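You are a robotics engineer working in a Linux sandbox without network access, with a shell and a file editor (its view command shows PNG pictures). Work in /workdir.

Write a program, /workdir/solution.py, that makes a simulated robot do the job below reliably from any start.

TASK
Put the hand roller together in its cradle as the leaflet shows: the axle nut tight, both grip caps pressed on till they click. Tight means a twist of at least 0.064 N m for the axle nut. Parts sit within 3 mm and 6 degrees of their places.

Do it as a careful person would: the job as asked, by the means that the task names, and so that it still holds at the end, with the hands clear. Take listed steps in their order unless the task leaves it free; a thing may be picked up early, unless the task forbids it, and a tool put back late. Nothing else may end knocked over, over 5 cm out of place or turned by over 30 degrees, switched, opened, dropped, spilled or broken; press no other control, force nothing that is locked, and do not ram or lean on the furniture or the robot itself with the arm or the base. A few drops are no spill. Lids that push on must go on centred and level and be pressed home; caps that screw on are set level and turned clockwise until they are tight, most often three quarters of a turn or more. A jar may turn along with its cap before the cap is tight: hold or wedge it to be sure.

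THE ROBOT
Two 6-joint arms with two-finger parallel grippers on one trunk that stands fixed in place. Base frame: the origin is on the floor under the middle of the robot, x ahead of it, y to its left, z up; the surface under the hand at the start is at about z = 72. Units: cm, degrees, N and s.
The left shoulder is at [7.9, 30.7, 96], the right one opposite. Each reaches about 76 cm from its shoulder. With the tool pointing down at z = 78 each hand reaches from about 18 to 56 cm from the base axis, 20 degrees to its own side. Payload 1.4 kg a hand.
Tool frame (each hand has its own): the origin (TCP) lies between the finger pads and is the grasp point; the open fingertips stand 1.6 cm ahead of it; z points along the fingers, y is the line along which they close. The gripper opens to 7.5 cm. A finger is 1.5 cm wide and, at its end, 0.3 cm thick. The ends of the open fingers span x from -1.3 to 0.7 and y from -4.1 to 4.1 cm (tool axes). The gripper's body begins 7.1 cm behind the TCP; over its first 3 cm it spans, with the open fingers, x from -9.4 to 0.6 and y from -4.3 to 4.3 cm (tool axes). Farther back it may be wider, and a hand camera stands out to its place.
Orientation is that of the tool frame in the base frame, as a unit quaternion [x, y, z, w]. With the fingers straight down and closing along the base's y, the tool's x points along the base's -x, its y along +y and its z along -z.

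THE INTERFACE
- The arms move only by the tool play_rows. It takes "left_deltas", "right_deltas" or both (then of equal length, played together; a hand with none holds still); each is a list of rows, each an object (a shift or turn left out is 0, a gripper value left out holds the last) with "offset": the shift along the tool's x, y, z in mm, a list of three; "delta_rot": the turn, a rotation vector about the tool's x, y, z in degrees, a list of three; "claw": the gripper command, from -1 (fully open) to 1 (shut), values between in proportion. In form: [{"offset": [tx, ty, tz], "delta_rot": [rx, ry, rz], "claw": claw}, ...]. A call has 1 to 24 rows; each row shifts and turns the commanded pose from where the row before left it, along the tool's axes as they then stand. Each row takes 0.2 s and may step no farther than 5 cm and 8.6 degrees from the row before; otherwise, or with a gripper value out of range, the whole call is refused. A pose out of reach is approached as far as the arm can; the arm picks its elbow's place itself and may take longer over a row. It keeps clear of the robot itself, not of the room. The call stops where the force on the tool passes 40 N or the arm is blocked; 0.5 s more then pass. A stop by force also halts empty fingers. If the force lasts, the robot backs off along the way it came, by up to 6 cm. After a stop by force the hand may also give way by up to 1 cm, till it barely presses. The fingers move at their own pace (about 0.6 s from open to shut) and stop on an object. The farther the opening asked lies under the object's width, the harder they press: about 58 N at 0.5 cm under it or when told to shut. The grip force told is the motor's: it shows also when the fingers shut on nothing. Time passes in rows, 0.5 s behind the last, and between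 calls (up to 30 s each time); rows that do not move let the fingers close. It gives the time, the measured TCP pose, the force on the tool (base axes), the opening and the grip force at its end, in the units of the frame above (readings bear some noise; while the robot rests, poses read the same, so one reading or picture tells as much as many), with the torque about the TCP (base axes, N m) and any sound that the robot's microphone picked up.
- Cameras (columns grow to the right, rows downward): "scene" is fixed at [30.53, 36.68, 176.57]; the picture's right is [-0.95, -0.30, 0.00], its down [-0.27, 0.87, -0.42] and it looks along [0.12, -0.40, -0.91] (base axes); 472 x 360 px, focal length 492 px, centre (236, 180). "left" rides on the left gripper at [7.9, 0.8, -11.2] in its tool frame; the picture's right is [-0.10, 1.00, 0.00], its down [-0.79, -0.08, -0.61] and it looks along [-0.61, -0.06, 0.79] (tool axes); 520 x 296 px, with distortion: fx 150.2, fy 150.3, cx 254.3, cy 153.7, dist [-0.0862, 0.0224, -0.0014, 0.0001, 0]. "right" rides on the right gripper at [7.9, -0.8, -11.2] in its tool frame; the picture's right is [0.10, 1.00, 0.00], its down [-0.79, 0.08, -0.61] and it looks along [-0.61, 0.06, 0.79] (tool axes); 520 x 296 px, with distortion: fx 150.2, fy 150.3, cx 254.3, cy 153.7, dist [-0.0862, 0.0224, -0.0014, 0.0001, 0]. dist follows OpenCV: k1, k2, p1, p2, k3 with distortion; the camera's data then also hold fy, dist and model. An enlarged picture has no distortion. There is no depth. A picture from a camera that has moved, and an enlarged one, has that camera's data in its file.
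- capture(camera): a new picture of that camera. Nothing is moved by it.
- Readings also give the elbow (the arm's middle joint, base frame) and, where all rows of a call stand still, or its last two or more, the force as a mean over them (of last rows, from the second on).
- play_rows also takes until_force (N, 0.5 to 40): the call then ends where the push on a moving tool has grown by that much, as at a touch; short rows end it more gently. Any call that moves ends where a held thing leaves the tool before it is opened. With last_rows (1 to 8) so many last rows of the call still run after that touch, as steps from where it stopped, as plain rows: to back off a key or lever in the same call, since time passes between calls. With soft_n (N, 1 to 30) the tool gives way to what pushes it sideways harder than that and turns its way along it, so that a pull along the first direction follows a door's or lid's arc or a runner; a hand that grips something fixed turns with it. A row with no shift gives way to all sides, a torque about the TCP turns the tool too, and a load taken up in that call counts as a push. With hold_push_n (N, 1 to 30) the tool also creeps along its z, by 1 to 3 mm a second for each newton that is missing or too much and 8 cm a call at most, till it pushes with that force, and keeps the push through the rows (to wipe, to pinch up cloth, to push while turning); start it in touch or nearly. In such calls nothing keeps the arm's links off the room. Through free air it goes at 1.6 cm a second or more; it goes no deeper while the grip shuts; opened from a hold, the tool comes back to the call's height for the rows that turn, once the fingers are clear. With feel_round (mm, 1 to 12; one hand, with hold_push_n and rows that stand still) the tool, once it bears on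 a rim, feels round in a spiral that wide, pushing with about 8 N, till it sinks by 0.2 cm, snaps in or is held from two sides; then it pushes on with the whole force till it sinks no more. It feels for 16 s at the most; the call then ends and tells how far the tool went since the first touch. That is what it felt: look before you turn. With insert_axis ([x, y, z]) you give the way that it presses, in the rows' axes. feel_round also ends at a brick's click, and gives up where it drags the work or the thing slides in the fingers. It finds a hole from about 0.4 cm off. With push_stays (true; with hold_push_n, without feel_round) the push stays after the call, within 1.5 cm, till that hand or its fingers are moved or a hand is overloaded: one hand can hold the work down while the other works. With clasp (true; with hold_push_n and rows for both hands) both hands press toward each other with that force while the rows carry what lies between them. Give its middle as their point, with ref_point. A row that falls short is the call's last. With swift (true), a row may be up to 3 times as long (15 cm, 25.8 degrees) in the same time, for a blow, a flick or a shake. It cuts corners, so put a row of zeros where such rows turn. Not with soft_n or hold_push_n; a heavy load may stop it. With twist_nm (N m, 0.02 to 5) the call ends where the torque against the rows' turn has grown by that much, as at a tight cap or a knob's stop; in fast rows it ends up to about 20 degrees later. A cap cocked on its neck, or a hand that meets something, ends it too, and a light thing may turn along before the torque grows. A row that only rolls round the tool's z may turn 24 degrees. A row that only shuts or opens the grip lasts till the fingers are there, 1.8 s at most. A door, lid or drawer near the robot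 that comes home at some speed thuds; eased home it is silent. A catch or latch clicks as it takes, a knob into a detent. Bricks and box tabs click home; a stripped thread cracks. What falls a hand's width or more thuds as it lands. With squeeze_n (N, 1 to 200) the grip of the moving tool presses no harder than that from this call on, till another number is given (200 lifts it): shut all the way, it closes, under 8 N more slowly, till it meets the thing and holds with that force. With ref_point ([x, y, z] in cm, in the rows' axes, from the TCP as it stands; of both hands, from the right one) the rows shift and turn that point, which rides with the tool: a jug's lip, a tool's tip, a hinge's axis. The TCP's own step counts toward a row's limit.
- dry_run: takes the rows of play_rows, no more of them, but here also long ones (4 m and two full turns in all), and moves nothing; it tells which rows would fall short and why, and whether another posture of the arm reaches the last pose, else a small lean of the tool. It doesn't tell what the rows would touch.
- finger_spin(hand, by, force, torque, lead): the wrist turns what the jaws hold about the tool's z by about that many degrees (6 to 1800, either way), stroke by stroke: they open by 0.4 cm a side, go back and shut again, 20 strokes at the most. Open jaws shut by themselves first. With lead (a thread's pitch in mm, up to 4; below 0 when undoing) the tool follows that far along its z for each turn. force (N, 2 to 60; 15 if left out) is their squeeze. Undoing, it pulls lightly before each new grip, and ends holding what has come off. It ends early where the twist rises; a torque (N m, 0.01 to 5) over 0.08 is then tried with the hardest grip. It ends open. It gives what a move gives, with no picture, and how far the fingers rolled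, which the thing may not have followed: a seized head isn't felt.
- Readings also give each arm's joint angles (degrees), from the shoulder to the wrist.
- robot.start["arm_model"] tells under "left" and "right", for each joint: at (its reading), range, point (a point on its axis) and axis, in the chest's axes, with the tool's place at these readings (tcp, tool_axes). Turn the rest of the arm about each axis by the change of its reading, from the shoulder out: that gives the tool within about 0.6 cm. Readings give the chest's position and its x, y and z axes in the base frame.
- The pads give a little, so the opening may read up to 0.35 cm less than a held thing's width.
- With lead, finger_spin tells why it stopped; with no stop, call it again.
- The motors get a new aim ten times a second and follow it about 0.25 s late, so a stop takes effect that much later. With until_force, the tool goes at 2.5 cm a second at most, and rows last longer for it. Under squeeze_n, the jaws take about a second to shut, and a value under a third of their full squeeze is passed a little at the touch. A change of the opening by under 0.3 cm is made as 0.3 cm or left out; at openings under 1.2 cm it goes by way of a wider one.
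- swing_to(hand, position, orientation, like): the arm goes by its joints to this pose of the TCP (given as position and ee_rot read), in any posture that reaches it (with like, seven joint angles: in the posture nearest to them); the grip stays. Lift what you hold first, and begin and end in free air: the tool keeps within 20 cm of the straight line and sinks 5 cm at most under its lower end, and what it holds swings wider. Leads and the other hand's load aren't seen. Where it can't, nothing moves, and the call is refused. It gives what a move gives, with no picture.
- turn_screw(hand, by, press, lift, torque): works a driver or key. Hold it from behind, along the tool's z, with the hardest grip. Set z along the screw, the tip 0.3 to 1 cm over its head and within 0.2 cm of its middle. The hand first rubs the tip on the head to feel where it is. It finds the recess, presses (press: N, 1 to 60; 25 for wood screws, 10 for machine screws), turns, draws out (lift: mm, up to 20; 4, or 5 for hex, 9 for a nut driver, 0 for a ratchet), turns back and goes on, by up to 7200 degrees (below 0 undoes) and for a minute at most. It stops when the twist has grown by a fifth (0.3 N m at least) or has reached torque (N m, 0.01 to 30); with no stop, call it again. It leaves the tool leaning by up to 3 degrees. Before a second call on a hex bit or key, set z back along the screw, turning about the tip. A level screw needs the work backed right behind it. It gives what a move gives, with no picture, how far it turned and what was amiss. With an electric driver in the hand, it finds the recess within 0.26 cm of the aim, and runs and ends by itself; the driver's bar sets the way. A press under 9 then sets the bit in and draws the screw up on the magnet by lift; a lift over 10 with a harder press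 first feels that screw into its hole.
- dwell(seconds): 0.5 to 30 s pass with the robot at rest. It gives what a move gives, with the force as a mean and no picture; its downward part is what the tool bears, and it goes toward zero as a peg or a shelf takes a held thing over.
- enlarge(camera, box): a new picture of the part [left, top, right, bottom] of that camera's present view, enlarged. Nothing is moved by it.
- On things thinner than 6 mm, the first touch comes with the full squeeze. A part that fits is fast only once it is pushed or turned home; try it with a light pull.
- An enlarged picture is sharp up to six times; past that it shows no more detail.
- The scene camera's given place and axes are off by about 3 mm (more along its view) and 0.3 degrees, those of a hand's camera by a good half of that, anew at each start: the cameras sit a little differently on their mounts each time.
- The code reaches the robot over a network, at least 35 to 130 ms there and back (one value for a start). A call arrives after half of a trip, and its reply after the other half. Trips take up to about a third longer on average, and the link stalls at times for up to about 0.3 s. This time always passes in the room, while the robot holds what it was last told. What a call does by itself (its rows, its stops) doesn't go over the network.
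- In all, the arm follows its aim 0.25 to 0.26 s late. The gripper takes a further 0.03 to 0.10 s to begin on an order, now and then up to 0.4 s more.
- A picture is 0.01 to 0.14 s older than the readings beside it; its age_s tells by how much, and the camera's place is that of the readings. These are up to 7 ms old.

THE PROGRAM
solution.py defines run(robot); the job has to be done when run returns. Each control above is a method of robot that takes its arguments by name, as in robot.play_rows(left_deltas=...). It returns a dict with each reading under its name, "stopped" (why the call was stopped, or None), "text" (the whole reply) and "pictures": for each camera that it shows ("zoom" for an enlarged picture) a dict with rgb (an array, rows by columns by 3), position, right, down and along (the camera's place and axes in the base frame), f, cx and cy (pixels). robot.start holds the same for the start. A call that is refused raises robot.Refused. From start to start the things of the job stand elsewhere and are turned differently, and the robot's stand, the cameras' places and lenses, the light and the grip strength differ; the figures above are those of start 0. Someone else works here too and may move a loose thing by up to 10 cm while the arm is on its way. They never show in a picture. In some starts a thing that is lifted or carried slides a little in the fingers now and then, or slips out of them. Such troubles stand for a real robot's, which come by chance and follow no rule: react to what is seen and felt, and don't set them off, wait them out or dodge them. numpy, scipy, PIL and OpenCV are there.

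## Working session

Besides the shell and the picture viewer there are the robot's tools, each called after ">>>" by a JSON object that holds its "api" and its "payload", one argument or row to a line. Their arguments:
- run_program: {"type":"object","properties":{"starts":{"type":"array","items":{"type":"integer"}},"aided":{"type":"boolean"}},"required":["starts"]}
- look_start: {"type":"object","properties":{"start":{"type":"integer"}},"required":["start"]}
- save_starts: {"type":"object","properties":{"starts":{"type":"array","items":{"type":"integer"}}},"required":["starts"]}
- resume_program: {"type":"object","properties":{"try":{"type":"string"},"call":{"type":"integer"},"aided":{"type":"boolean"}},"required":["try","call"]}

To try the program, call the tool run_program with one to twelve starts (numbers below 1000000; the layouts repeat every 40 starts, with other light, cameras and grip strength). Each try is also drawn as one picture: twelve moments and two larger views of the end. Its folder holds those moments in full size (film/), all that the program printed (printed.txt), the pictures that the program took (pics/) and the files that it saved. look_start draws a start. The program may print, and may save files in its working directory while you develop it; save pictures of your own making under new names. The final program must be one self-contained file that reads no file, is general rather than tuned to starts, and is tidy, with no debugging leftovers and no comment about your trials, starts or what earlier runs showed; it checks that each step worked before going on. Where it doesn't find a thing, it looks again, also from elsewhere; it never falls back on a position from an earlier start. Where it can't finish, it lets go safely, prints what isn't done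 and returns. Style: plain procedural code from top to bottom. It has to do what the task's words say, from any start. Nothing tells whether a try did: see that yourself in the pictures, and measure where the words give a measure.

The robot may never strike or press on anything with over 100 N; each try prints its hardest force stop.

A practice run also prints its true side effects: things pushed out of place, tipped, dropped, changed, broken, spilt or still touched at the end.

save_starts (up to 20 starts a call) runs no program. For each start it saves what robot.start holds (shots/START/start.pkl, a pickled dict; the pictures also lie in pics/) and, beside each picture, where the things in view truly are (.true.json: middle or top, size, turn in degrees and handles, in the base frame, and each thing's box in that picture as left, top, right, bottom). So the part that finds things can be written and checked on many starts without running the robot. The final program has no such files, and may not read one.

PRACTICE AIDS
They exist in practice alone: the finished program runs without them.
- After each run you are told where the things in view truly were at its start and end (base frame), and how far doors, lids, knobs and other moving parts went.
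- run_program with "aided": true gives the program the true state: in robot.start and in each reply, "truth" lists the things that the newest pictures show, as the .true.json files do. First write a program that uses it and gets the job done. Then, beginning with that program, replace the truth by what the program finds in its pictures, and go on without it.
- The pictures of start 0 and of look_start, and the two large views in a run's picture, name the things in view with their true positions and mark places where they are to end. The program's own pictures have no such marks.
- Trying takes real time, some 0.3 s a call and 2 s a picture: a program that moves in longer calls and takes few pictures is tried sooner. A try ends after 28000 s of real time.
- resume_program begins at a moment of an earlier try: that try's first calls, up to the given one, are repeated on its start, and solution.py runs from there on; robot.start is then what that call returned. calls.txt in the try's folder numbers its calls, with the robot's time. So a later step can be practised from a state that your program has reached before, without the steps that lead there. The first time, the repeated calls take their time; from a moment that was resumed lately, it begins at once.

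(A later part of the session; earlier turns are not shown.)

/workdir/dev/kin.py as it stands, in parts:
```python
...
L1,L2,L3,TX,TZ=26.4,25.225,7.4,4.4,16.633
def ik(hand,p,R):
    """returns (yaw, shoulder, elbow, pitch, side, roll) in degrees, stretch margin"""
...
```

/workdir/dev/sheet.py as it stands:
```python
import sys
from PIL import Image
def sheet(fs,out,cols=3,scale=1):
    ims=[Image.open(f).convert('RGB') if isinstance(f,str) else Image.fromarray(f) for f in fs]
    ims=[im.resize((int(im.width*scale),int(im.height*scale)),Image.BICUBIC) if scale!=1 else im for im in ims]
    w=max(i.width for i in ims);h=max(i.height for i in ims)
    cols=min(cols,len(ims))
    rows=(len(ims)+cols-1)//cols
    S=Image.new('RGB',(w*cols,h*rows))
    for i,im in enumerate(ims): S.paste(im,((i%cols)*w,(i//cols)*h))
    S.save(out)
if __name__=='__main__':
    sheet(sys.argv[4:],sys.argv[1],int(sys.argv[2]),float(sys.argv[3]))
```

View /workdir/pics/a.png

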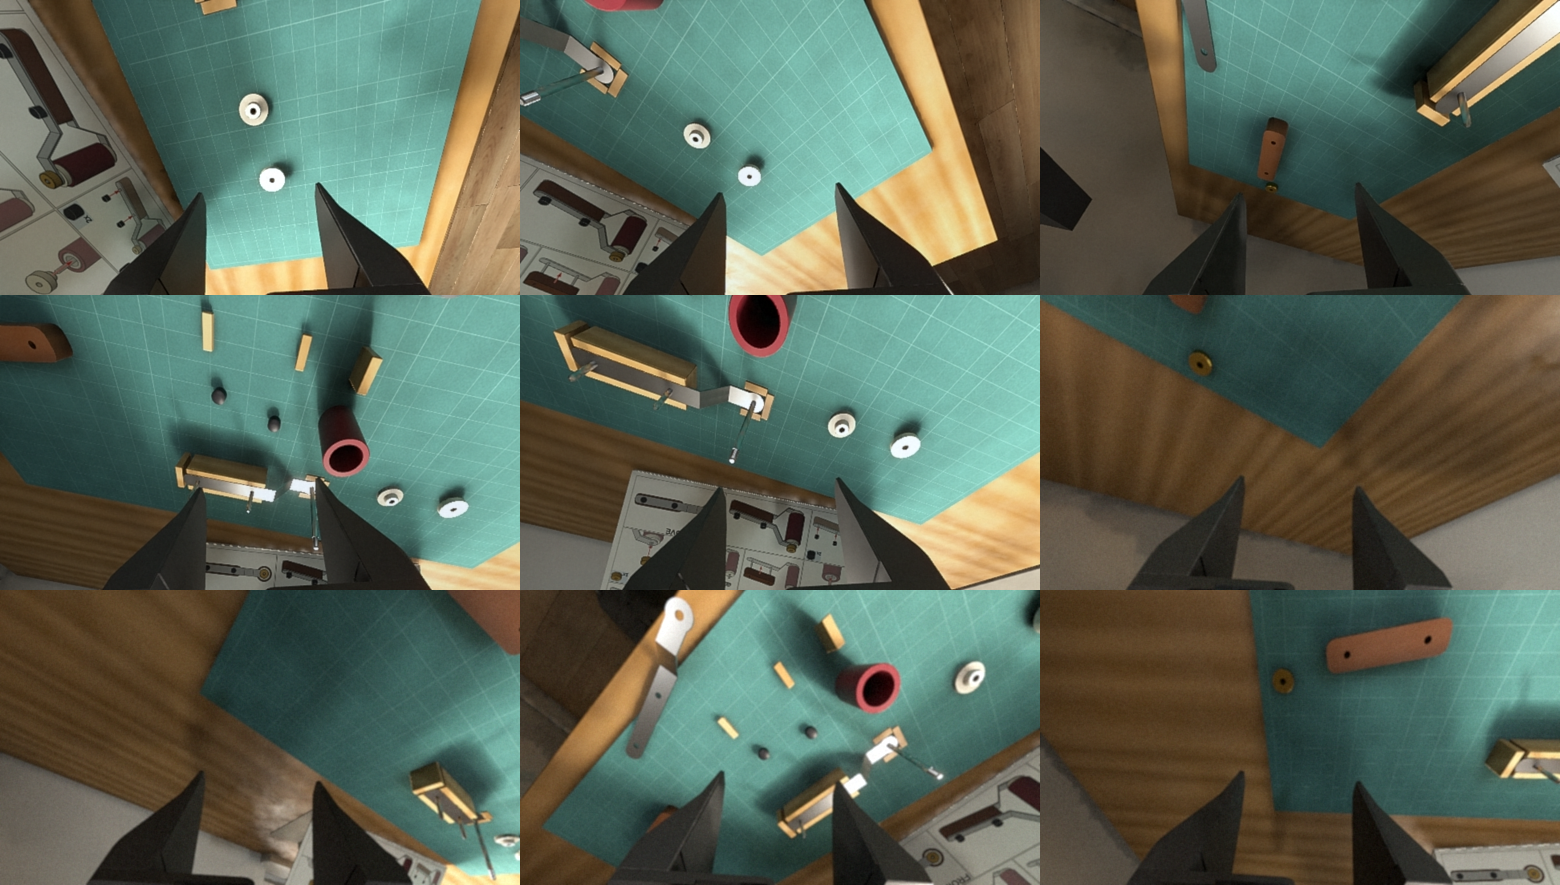

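```bash
cd /workdir/dev; cat > grid.py <<'EOF'
import numpy as np, cv2
from scipy.spatial.transform import Rotation as Rot
from scipy.ndimage import gaussian_filter1d
MAT=72.6
def rot(v): return cv2.Rodrigues(np.asarray(v,float))[0]
def rotvec(R): return cv2.Rodrigues(np.asarray(R,float))[0].ravel()
def make_view(p):
    R=np.c_[p['right'],p['down'],p['along']]
    u,_,vt=np.linalg.svd(R)
    return {'rgb':p['rgb'],'R':u@vt,'c':np.array(p['position'],float),'f':p['f'],'pp':np.array([p['cx'],p['cy']])-0.5}
def project(v,X):
    d=(np.asarray(X,float)-v['c'])@v['R']
    return v['pp']+v['f']*d[...,:2]/np.maximum(d[...,2:],0.5)
def rays(v,uv):
    uv=np.asarray(uv,float)
    return np.concatenate([(uv-v['pp'])/v['f'],np.ones(uv.shape[:-1]+(1,))],-1)@v['R'].T
def on_plane(v,uv,z):
    d=rays(v,uv)
    return v['c']+d*((z-v['c'][2])/np.minimum(d[...,2:],-1e-3))
def sample(img,uv,border=0):
    s=uv.shape[:-1]
    m=uv.reshape(-1,s[-1],2).astype(np.float32)
    return cv2.remap(img,m,None,cv2.INTER_LINEAR,borderMode=cv2.BORDER_CONSTANT,borderValue=border).reshape(s+img.shape[2:])
def prepare(v):
    img=v['rgb'].astype(np.float32)
    s=cv2.GaussianBlur(img,(0,0),1.2)+4
    r,g,b=s[...,0],s[...,1],s[...,2]
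    teal=((g-r)/(g+r)>0.07)&((b-r)/(b+r)>0.0)
    v['teal']=teal
    inner=cv2.erode(teal.astype(np.uint8),np.ones((7,7),np.uint8),borderValue=0).astype(np.float32)
    lum=np.log(img@np.float32([0.45,0.3,0.25])+10)
    ridge=cv2.GaussianBlur(lum,(0,0),0.9)-cv2.GaussianBlur(lum,(0,0),2.4)
    v['inner']=inner
    v['ridge']=np.clip(ridge,-0.05,0.05)*inner
    return v
def turned(v,w,pivot):
    T=rot(w)
    return dict(v,R=T@v['R'],c=pivot+T@(v['c']-pivot))
def grid_search(v,board,pivot,span):
    """coarse: rotation from the directions of the lines, then height and phase"""
    ys,xs=np.nonzero(v['inner']>0)
    if len(xs)<1500: return None
    w=v['ridge'][ys,xs]
    d=rays(v,np.c_[xs,ys])
    keep=(w>np.percentile(w,80))&(d[:,2]<-0.3*np.linalg.norm(d,axis=1))
    if keep.sum()<300: return None
    sub=np.nonzero(keep)[0]; sub=sub[::max(1,len(sub)//7000)]
    d,w=d[sub],w[sub]
    steps=np.radians(np.arange(-span,span+0.01,0.4))
    S=np.zeros((2,len(steps),len(steps)))
    for ax in (0,1):
        for i,a in enumerate(steps):
            da=d@rot([0,0,a]).T
            for j,t in enumerate(steps):
                e=np.zeros(3); e[ax]=t
                dz=da@rot(e)[2]
                k=(np.arctan2(da[:,ax],-dz)*v['f']/1.5)
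                hst=np.bincount((k-k.min()).astype(int),w)
                S[ax,i,j]=np.sum((hst-gaussian_filter1d(hst,3))**2)
    i=np.argmax(S[0].max(1)+S[1].max(1))
    T=rot([steps[S[0,i].argmax()],steps[S[1,i].argmax()],0])@rot([0,0,steps[i]])
    v=turned(v,rotvec(T),pivot); d=d@T.T
    best=None
    for dh in np.arange(-2.,2.01,0.08):
        X=v['c'][:2]+d[:,:2]*((MAT-v['c'][2]-dh)/d[:,2:])-board-[1.5,0]
        hs=[gaussian_filter1d(np.bincount((X[:,ax]%2*20).astype(int)%40,w,40),1,mode='wrap') for ax in (0,1)]
        sc=hs[0].max()+hs[1].max()
        if best is None or sc>best[0]: best=(sc,dh,[((h.argmax()+0.5)/20+1)%2-1 for h in hs])
    return dict(v,c=v['c']+[-best[2][0],-best[2][1],best[1]])
GX=15.5-2*np.arange(16); GY=38.-2*np.arange(39)
def grid_segments():
    a=[(x,y-1,0,1) for x in GX for y in GY[:-1]]+[(x-1,y,1,0) for x in GX[:-1] for y in GY]
    a=np.array(a); z=np.zeros((len(a),1))
    return np.c_[a[:,:2],z+MAT],np.c_[a[:,2:],z]
SEG,SEGDIR=grid_segments()
def point_jac(v,X):
    """pixel motion per shift of X, (n,2,3)"""
    d=(X-v['c'])@v['R']
    J=np.zeros((len(X),2,3)); J[:,0,0]=J[:,1,1]=1; J[:,:,2]=-d[:,:2]/d[:,2:]
    return (J*(v['f']/d[:,2])[:,None,None])@v['R'].T
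def grid_measure(v,board,reach):
    X=SEG+[*board,0]
    uv=project(v,X); h,w=v['ridge'].shape
    ok=((X-v['c'])@v['R'][:,2]>3)&(uv[:,0]>4)&(uv[:,0]<w-5)&(uv[:,1]>4)&(uv[:,1]<h-5)
    X,D,uv,ids=X[ok],SEGDIR[ok],uv[ok],np.nonzero(ok)[0]
    if len(X)<6: return None
    J=point_jac(v,X)
    t=np.einsum('nij,nj->ni',J,D); ln=np.linalg.norm(t,axis=1); n=np.c_[-t[:,1],t[:,0]]/ln[:,None]
    pitch=2*np.abs(np.einsum('ni,nij,nj->n',n,J,np.cross(D,[0,0,1.])))
    off=np.arange(-reach-1,reach+1.01,0.5)
    P=project(v,X[:,None]+np.linspace(-0.85,0.85,25)[None,:,None]*D[:,None])
    G=P[:,None]+off[None,:,None,None]*n[:,None,None]
    G=G.reshape(len(X),-1,2)
    prof=sample(v['ridge'],G).reshape(len(X),len(off),-1).mean(2)
    cover=sample(v['inner'],G).reshape(len(X),len(off),-1).mean(2)
    prof=np.where(np.abs(off)[None]<np.maximum(0.4*pitch,1.6)[:,None],prof,-1)
    k=np.clip(prof.argmax(1),1,len(off)-2); i=np.arange(len(X))
    a,b,c=prof[i,k-1],prof[i,k],prof[i,k+1]
    good=(b>=a)&(b>=c)&(a>-1)&(c>-1)&(b>0.002)&(cover[i,k]>0.6)&(pitch>6)
    r=off[k]+0.5*0.5*(a-c)/np.minimum(a-2*b+c,-1e-9)
    seen=(cover[:,len(off)//2]>0.6)&(pitch>6)
    return X[good],n[good],uv[good]+n[good]*r[good,None],np.clip(b[good]/0.012,0,1)*np.sqrt(np.clip(ln[good]/15,0,1)),ids[good],seen.sum()
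def grid_fit(v,board,pivot,prior=(1.0,0.05),reaches=(5,3,2,1.5)):
    v0=v
    for reach in reaches:
        m=grid_measure(v,board,reach)
        if m is None or len(m[0])<10: return None
        X,n,target,w,ids,seen=m
        for it in range(4):
            r=np.sum((target-project(v,X))*n,1)
            g=np.einsum('ni,nij->nj',n,point_jac(v,X))
            A=-np.c_[g,np.cross(X-pivot,g)]
            scale=max(reach/(3+it),0.35)
            ww=(w/0.3)**2/(1+(r/scale)**2)**2
            T=v['R']@v0['R'].T
            x0=np.r_[v['c']-pivot-T@(v0['c']-pivot),rotvec(T)]
            Pm=np.diag([prior[0]**-2]*3+[prior[1]**-2]*3)
            H=A.T@(A*ww[:,None])+Pm
            dx=np.linalg.solve(H,A.T@(ww*r)-Pm@x0)
            v=turned(v,dx[3:],pivot); v['c']=v['c']+dx[:3]
    r=np.sum((target-project(v,X))*n,1)
    inl=np.abs(r)<0.6
    return dict(v,hits=int(inl.sum()),share=inl.sum()/max(seen,1),rms=np.sqrt(np.mean(r[inl]**2)) if inl.any() else 9,cov=np.linalg.inv(H),res=(ids,r,w,g))
def draw_grid(v,board,s=2):
    im=cv2.resize(v['rgb'],None,fx=s,fy=s,interpolation=cv2.INTER_CUBIC)
    pts=np.array([(x,y,MAT) for x in GX for y in GY])+[*board,0]
    e=np.linspace(0,1,60)[:,None]
    C=np.array([[-16.5,-39,MAT],[16.5,-39,MAT],[16.5,39,MAT],[-16.5,39,MAT]])+[*board,0]
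    pts=np.concatenate([pts]+[C[i]+(C[(i+1)%4]-C[i])*e for i in range(4)])
    pts=pts[(pts-v['c'])@v['R'][:,2]>2]
    for u in (project(v,pts)+0.5)*s-0.5:
        if abs(u).max()<5000: cv2.circle(im,tuple(int(round(x)) for x in u),1,(255,0,255),-1)
    return im
EOF
cat > t_grid.py <<'EOF'
import pickle,sys,time
from grid import *
from sheet import sheet
np.set_printoptions(precision=2,suppress=True,linewidth=160)
run=sys.argv[1]; board=np.array(eval(sys.argv[2]))
L=pickle.load(open(f'../runs/{run}/log.pkl','rb'))
out=[];ims=[]
for i,p in enumerate(L):
    t=time.time()
    v0=prepare(make_view(p)); tcp=p['read'][0]
    v=grid_search(v0,board,tcp,7)
    v=v and grid_fit(v,board,tcp)
    if not v: print(i,'fail'); continue
    T=v['R']@v0['R'].T
    dp=v['c']+T@(tcp-v0['c'])-tcp
    if i%60<26: print(i,p['cam'][0],p.get('rep',''),'dp mm',dp*10,'rot',np.degrees(rotvec(T)),'tool',np.degrees(p['read'][1].T@rotvec(T)),v['hits'],round(v['share'],2),round(v['rms'],2),'sd',np.sqrt(np.diag(v['cov']))[:3].max().round(3),round(time.time()-t,2))
    out.append({k:v[k] for k in ('R','c','hits','share','cov','res','f','pp')}|{k:p[k] for k in ('read','cmd','q','cam')}|{'R0':v0['R'],'c0':v0['c'],'i':i})
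    if i%20==0: ims.append(draw_grid(v,board,1))
pickle.dump(out,open(f'fit_{run}.pkl','wb'))
sheet(ims,'../pics/a.png',3)
EOF
python3 t_grid.py 006_start0 "[52.5,3.0]"
```

```text
0 l  dp mm [ 0.96 -2.07  0.83] rot [ 1.61 -0.23  0.7 ] tool [ 0.02 -1.64 -0.66] 322 0.91 0.23 sd 0.024 0.55
1 l  dp mm [-1.6   2.04  3.22] rot [ 1.13 -1.11  1.35] tool [-1.51  1.04 -0.97] 317 0.74 0.26 sd 0.026 0.53
2 l  dp mm [ 1.93 -2.06  0.07] rot [ 1.82 -0.96  0.31] tool [-0.29 -1.98 -0.58] 375 0.83 0.22 sd 0.028 0.59
3 l  dp mm [1.7 1.  0.6] rot [ 1.63 -0.47  0.94] tool [ 0.48 -1.67 -0.85] 380 0.83 0.22 sd 0.031 0.51
4 l  dp mm [ 0.49 -1.58  2.  ] rot [ 1.17 -1.21  1.16] tool [-0.31 -1.7  -1.11] 375 0.78 0.24 sd 0.02 0.55
5 l  dp mm [-0.4  -2.77  1.9 ] rot [ 1.36 -0.62  1.01] tool [-0.52 -1.55 -0.78] 374 0.86 0.23 sd 0.021 0.63
6 l [0, 0, 2] dp mm [-0.37 -2.04  1.91] rot [ 1.39 -0.66  1.1 ] tool [-0.51 -1.6  -0.86] 374 0.86 0.23 sd 0.021 0.62
7 l [0, 0, -2] dp mm [-0.31 -2.77  1.4 ] rot [ 1.39 -0.59  0.99] tool [-0.55 -1.53 -0.78] 376 0.86 0.22 sd 0.018 0.42
8 l [0, 2, 0] dp mm [ 0.03 -1.1   1.6 ] rot [ 1.4  -0.61  1.2 ] tool [-0.56 -1.58 -0.98] 373 0.86 0.22 sd 0.02 0.43
9 l [0, -2, 0] dp mm [-0.4  -3.21  1.42] rot [ 1.39 -0.65  0.96] tool [-0.51 -1.58 -0.73] 387 0.87 0.22 sd 0.019 0.67
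10 l  dp mm [-2.6  -1.13  2.63] rot [ 1.31 -0.37  1.04] tool [-1.51  0.18 -0.79] 476 0.77 0.25 sd 0.025 0.64
11 l  dp mm [-2.62 -1.49  2.33] rot [ 0.64 -0.88  1.45] tool [-1.21 -0.97 -0.94] 388 0.76 0.27 sd 0.013 0.43
12 l  dp mm [-0.7  -2.99  2.12] rot [ 1.57 -1.06  0.7 ] tool [-1.71 -0.78 -0.76] 517 0.85 0.24 sd 0.014 0.49
13 l  dp mm [-3.2  -1.71  1.29] rot [ 0.78 -1.43  1.19] tool [-1.54 -1.03 -0.8 ] 448 0.76 0.28 sd 0.018 0.44
14 l  dp mm [ 0.63 -2.35  2.3 ] rot [ 1.57 -0.72  0.87] tool [-0.58 -1.62 -0.88] 352 0.89 0.23 sd 0.027 0.57
15 l  dp mm [ 0.48 -0.75  0.83] rot [ 1.71 -0.97  1.  ] tool [-0.64 -1.94 -0.83] 394 0.8 0.24 sd 0.018 0.64
16 l [0, 0, 2] dp mm [ 0.18 -0.89  0.75] rot [ 1.67 -0.92  0.98] tool [-0.64 -1.87 -0.8 ] 400 0.8 0.24 sd 0.018 0.62
17 l [0, 0, -2] dp mm [ 0.52 -0.12  0.27] rot [ 1.64 -0.9   0.99] tool [-0.61 -1.83 -0.86] 376 0.82 0.23 sd 0.016 0.63
18 l [0, 2, 0] dp mm [ 0.44 -0.43  0.81] rot [ 1.62 -1.    1.02] tool [-0.54 -1.92 -0.83] 392 0.8 0.22 sd 0.017 0.64
19 l [0, -2, 0] dp mm [-0.24 -2.63  0.27] rot [ 1.78 -0.94  0.82] tool [-0.71 -1.93 -0.68] 383 0.81 0.25 sd 0.016 0.66
20 l  dp mm [-0.87 -4.91  2.77] rot [ 0.79 -1.03  1.  ] tool [ 0.15 -1.33 -0.93] 240 0.92 0.24 sd 0.031 0.46
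21 l  dp mm [ 0.57 -1.28  0.1 ] rot [ 1.7  -1.43  0.91] tool [-1.07 -1.96 -0.88] 514 0.81 0.25 sd 0.012 0.49
22 l  dp mm [-0.2  -2.23  1.34] rot [ 1.37 -1.01  0.94] tool [ 0.5  -1.76 -0.63] 332 0.76 0.24 sd 0.025 0.52
23 l  dp mm [ 1.17 -0.79  1.52] rot [ 1.24 -1.13  1.12] tool [ 0.57 -1.73 -0.89] 338 0.76 0.25 sd 0.022 0.51
24 l  dp mm [-1.36 -3.86  1.7 ] rot [ 1.37 -1.3   0.78] tool [-1.39 -1.28 -0.79] 599 0.81 0.25 sd 0.016 0.52
25 l  dp mm [-1.8   2.09 -0.39] rot [ 1.28 -0.92  1.52] tool [-1.97  0.5  -0.81] 228 0.73 0.25 sd 0.026 0.43
60 r  dp mm [ 1.5  -2.27 -1.8 ] rot [-0.62  1.09  2.97] tool [ 0.28  0.96 -3.07] 372 0.91 0.21 sd 0.021 0.43
61 r  dp mm [-0.78 -4.17 -7.39] rot [-1.72 -0.11  2.88] tool [ 1.07 -1.37 -2.87] 304 0.9 0.21 sd 0.018 0.46
62 r  dp mm [-0.01 -0.29 -3.76] rot [-1.77  1.33  2.88] tool [ 0.38  1.08 -3.45] 326 0.9 0.23 sd 0.017 0.46
63 r  dp mm [ 0.38 -3.72 -3.75] rot [-1.54  0.57  2.91] tool [ 1.17  0.61 -3.07] 513 0.86 0.23 sd 0.014 0.45
64 r  dp mm [ 0.78 -4.17 -5.06] rot [-2.07  0.37  2.69] tool [ 1.16  0.87 -3.09] 489 0.83 0.23 sd 0.01 0.42
65 r  dp mm [ 0.89  0.84 -3.56] rot [-1.32  0.52  3.04] tool [-0.65  1.07 -3.11] 379 0.84 0.22 sd 0.017 0.67
66 r [0, 0, 2] dp mm [ 1.08  0.6  -3.5 ] rot [-1.31  0.51  3.04] tool [-0.64  1.06 -3.11] 383 0.85 0.23 sd 0.018 0.61
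67 r [0, 0, -2] dp mm [ 0.92  0.87 -3.68] rot [-1.29  0.56  3.07] tool [-0.68  1.08 -3.12] 375 0.85 0.22 sd 0.016 0.62
68 r [0, 2, 0] dp mm [ 0.84  0.99 -3.42] rot [-1.31  0.58  3.07] tool [-0.68  1.12 -3.13] 363 0.83 0.21 sd 0.017 0.61
69 r [0, -2, 0] dp mm [ 1.46 -1.22 -3.32] rot [-1.29  0.51  2.81] tool [-0.61  1.06 -2.89] 377 0.83 0.21 sd 0.018 0.61
70 r  dp mm [-2.24  0.31 -3.47] rot [-1.34  1.78  3.1 ] tool [ 1.04  0.03 -3.67] 245 1.0 0.22 sd 0.03 0.43
71 r  dp mm [ 1.15 -4.18 -3.87] rot [-1.61  0.49  2.89] tool [ 1.04  0.83 -3.07] 571 0.85 0.22 sd 0.013 0.49
72 r  dp mm [22.38  1.93 -2.68] rot [-0.39  0.67  3.28] tool [-0.66  0.75 -3.22] 352 0.85 0.21 sd 0.032 0.56
73 r  dp mm [ 1.88 -2.44 -5.23] rot [-1.74 -0.05  2.78] tool [-0.59  1.48 -2.86] 337 0.83 0.23 sd 0.027 0.48
74 r  dp mm [ 0.76 -0.4  -5.42] rot [-1.72 -0.4   2.77] tool [-0.87  1.31 -2.88] 300 0.81 0.23 sd 0.02 0.51
75 r  dp mm [-1.97  0.9  -4.6 ] rot [-1.    0.24  3.12] tool [ 1.31 -0.56 -2.96] 326 0.91 0.2 sd 0.019 0.57
76 r [0, 0, 2] dp mm [-2.    0.59 -4.15] rot [-1.03  0.23  3.07] tool [ 1.29 -0.56 -2.93] 334 0.92 0.19 sd 0.02 0.54
77 r [0, 0, -2] dp mm [-1.91  0.3  -4.58] rot [-0.97  0.24  3.04] tool [ 1.27 -0.55 -2.89] 324 0.92 0.19 sd 0.017 0.57
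78 r [0, 2, 0] dp mm [-2.07  0.91 -4.63] rot [-1.03  0.24  3.05] tool [ 1.28 -0.59 -2.9 ] 332 0.94 0.2 sd 0.018 0.6
79 r [0, -2, 0] dp mm [-1.71 -1.21 -4.54] rot [-1.    0.27  2.83] tool [ 1.25 -0.6  -2.68] 331 0.93 0.19 sd 0.018 0.58
80 r  dp mm [-0.75 -3.21 -3.5 ] rot [-1.75  1.77  2.8 ] tool [ 0.89 -0.87 -3.53] 279 0.85 0.23 sd 0.019 0.45
81 r  dp mm [-1.29 -1.04 -4.1 ] rot [-1.74  0.97  3.05] tool [ 1.14  0.57 -3.41] 353 0.92 0.22 sd 0.022 0.54
82 r  dp mm [-1.73 -2.02 -3.8 ] rot [-1.31  1.46  2.97] tool [ 1.17 -0.65 -3.3 ] 337 0.95 0.22 sd 0.024 0.5
83 r  dp mm [-1.1  -3.63 -4.08] rot [-2.02  1.63  2.63] tool [ 1.19 -0.31 -3.49] 308 0.88 0.23 sd 0.026 0.45
84 r  dp mm [ 0.96  0.02 -4.03] rot [-1.82  0.97  2.72] tool [-0.24  1.27 -3.16] 355 0.86 0.24 sd 0.02 0.59
85 r  dp mm [-1.67 -0.04 -3.77] rot [-1.52  2.1   2.88] tool [ 1.    0.1  -3.74] 194 0.92 0.23 sd 0.02 0.46
```

View /workdir/pics/a.png

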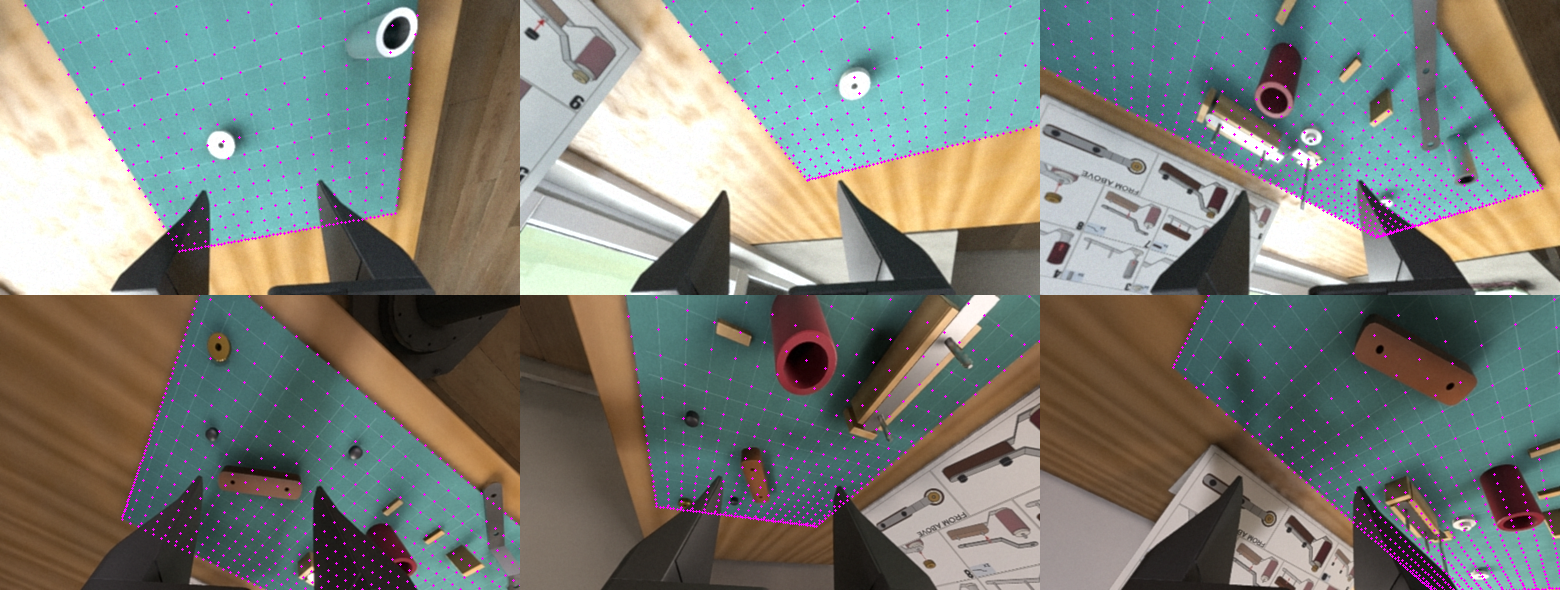

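```bash
cd /workdir/dev; python3 t_grid.py 006_start1 "[47.5,8.0]" | grep -c fail; cat > t_model.py <<'EOF'
import pickle,sys
from grid import *
from kin import *
np.set_printoptions(precision=2,suppress=True,linewidth=170)
def axes(hand,p,R):
    q,_=ik(hand,p,R); a,q2,q4,q5,side,roll=np.radians(q)
    base=np.array([6.,30. if hand=='left' else -30.,96.]); up=np.array([0,0,1.])
    r=np.array([np.cos(a),np.sin(a),0]); t=np.cross(up,r)
    S=base+2*r; E=S+L1*(np.sin(q2)*r+np.cos(q2)*up); e=q2+q4-np.radians(13.77)
    P=E+L2*(np.sin(e)*r+np.cos(e)*up); phi=q2+q4+q5
    W=P+L3*(np.sin(phi)*r+np.cos(phi)*up)
    return np.array([base,S,E,P,W,W]),np.array([up,t,t,t,r*np.cos(phi)-up*np.sin(phi),R[:,2]]),q
allres=[]
for run in ('006_start0','006_start1'):
  F=pickle.load(open(f'fit_{run}.pkl','rb'))
  for h in ('left','right'):
    A=[];b=[];Q=[];CE=[]
    for f in F:
        if f['cam']!=h or f['share']<0.6: continue
        p,R=f['read']; T=f['R']@f['R0'].T; dp=f['c']+T@(p-f['c0'])-p
        if abs(dp).max()>1.2: continue
        allres.append(f['res'])
        P,ax,q=axes(h,p,R)
        J=np.r_[np.cross(ax,p-P).T,ax.T]
        com=P[4]+R@[0,0,8]
        grav=np.einsum('ij,ij->i',ax,np.cross(com-P,[0,0,-1.]))/30
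        qc,_=ik(h,*f['cmd']); lag=np.clip((qc-q)/0.15,-1,1)*[1,1,1,1,-1,1]
        A.append(np.c_[J,J[:,1:5]*grav[1:5],J*lag,np.r_[np.c_[R,np.zeros((3,3))],np.c_[np.zeros((3,3)),R]],np.r_[np.eye(3),np.zeros((3,3))]]); b.append(np.r_[dp,rotvec(T)]); Q.append(q)
    A=np.array(A);b=np.array(b);W=np.r_[[1/0.05]*3,[1/0.002]*3]
    for name,cols in (('off',list(range(6))),('off+cam',list(range(6))+list(range(16,22))),('+grav',list(range(10))+list(range(16,22))),('+lag',list(range(22))),('+world',list(range(25)))):
        M=(A[:,:,cols]*W[None,:,None]).reshape(-1,len(cols)); y=(b*W).ravel()
        x=np.linalg.solve(M.T@M+np.eye(len(cols))*3,M.T@y)
        res=b-A[:,:,cols]@x
        print(run,h,name,len(b),'rms mm',res[:,:3].std(0)*10,'deg',np.degrees(res[:,3:].std(0)))
        if name=='+lag': print('    off',np.degrees(x[:6]),'grav',np.degrees(x[6:10]),'lag',np.degrees(x[10:16]),'cam',x[16:19]*10,np.degrees(x[19:22]))
# line offsets
ids=np.concatenate([r[0] for r in allres]);r=np.concatenate([r[1] for r in allres]);w=np.concatenate([r[2] for r in allres]);g=np.concatenate([r[3] for r in allres])
for ax,G in ((0,GX),(1,GY)):
    o=[];ww=[]
    for x in G:
        m=(SEGDIR[ids,ax]==0)&(np.abs(SEG[ids,ax]-x)<.01)&(np.abs(r)<1.2)
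        o.append(np.sum(r[m]*g[m,ax]*w[m]**2)/np.sum(g[m,ax]**2*w[m]**2)*10); ww.append(w[m].mean())
    print(np.array(o)); print(np.array(ww))
EOF
python3 t_model.py
```

```text
0
006_start0 left off 60 rms mm [1.22 1.73 1.  ] deg [0.19 0.16 0.12]
006_start0 left off+cam 60 rms mm [0.64 0.84 0.56] deg [0.19 0.15 0.12]
006_start0 left +grav 60 rms mm [0.57 0.82 0.41] deg [0.15 0.09 0.11]
006_start0 left +lag 60 rms mm [0.46 0.6  0.38] deg [0.15 0.09 0.07]
    off [-0.64 -1.43  1.28 -0.98 -1.74 -2.32] grav [ 0.61 -0.51  1.66  3.31] lag [-0.11 -0.03 -0.01 -0.01  0.02 -0.04] cam [ 1.51 -0.13 -2.23] [-0.08 -0.03  0.85]
006_start0 left +world 60 rms mm [0.35 0.62 0.38] deg [0.14 0.09 0.07]
006_start0 right off 59 rms mm [1.12 1.79 0.53] deg [0.18 0.1  0.14]
006_start0 right off+cam 59 rms mm [0.7  1.7  0.53] deg [0.18 0.09 0.14]
006_start0 right +grav 59 rms mm [0.75 1.7  0.46] deg [0.13 0.08 0.13]
006_start0 right +lag 59 rms mm [0.57 1.37 0.46] deg [0.13 0.08 0.09]
    off [ 0.18  1.34 -1.74  1.14  0.51 -1.99] grav [-0.1   0.65  0.19  1.17] lag [-0.17 -0.02 -0.02 -0.   -0.12 -0.04] cam [-0.87 -0.04 -0.22] [ 0.01 -0.09 -0.98]
006_start0 right +world 59 rms mm [0.3  0.63 0.46] deg [0.1  0.08 0.09]
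006_start1 left off 60 rms mm [0.74 1.28 0.91] deg [0.25 0.11 0.12]
006_start1 left off+cam 60 rms mm [0.63 0.96 0.65] deg [0.22 0.12 0.12]
006_start1 left +grav 60 rms mm [0.55 0.95 0.57] deg [0.15 0.09 0.12]
006_start1 left +lag 60 rms mm [0.54 0.77 0.54] deg [0.14 0.09 0.1 ]
    off [ 0.2  -0.76  0.17 -0.2  -0.42 -3.17] grav [0.47 0.21 1.02 3.62] lag [-0.09 -0.03 -0.02 -0.01  0.02 -0.02] cam [ 0.69 -0.08  0.16] [-0.01  0.04 -1.19]
006_start1 left +world 60 rms mm [0.32 0.66 0.55] deg [0.15 0.08 0.1 ]
006_start1 right off 60 rms mm [0.93 2.04 1.  ] deg [0.3  0.15 0.15]
006_start1 right off+cam 60 rms mm [0.56 1.62 0.88] deg [0.3  0.15 0.15]
006_start1 right +grav 60 rms mm [0.58 1.59 0.88] deg [0.25 0.16 0.14]
006_start1 right +lag 60 rms mm [0.59 1.33 0.85] deg [0.25 0.15 0.13]
    off [-0.49  0.04 -0.56  0.99 -0.63  0.23] grav [0.34 0.18 0.12 2.95] lag [-0.13 -0.03 -0.03 -0.06 -0.01 -0.04] cam [ 0.7   0.02 -2.4 ] [ 0.04 -0.16 -0.4 ]
006_start1 right +world 60 rms mm [0.45 0.74 0.89] deg [0.22 0.17 0.13]
[-0.39  0.06  0.07  0.04  0.01  0.01  0.   -0.35  0.03  0.03  0.04 -0.35  0.03  0.01  0.03  0.03]
[0.59 0.6  0.6  0.62 0.61 0.63 0.65 0.67 0.68 0.71 0.72 0.71 0.71 0.72 0.71 0.7 ]
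[-0.36  0.    0.14  0.37  0.46 -0.26 -0.08  0.1   0.41 -0.13  0.06  0.22  0.43 -0.25 -0.05  0.13 -0.05 -0.14  0.04  0.23  0.38 -0.24 -0.32  0.13 -0.18 -0.1   0.1   0.31
 -0.43 -0.21 -0.03  0.18 -0.28 -0.08  0.08  0.25 -0.35 -0.14  0.07]
[0.57 0.32 0.32 0.69 0.32 0.47 0.72 0.7  0.39 0.59 0.72 0.7  0.26 0.64 0.72 0.7  0.44 0.65 0.73 0.69 0.47 0.7  0.43 0.66 0.29 0.69 0.73 0.64 0.71 0.6  0.71 0.57 0.41
 0.71 0.73 0.54 0.51 0.71 0.74]
```

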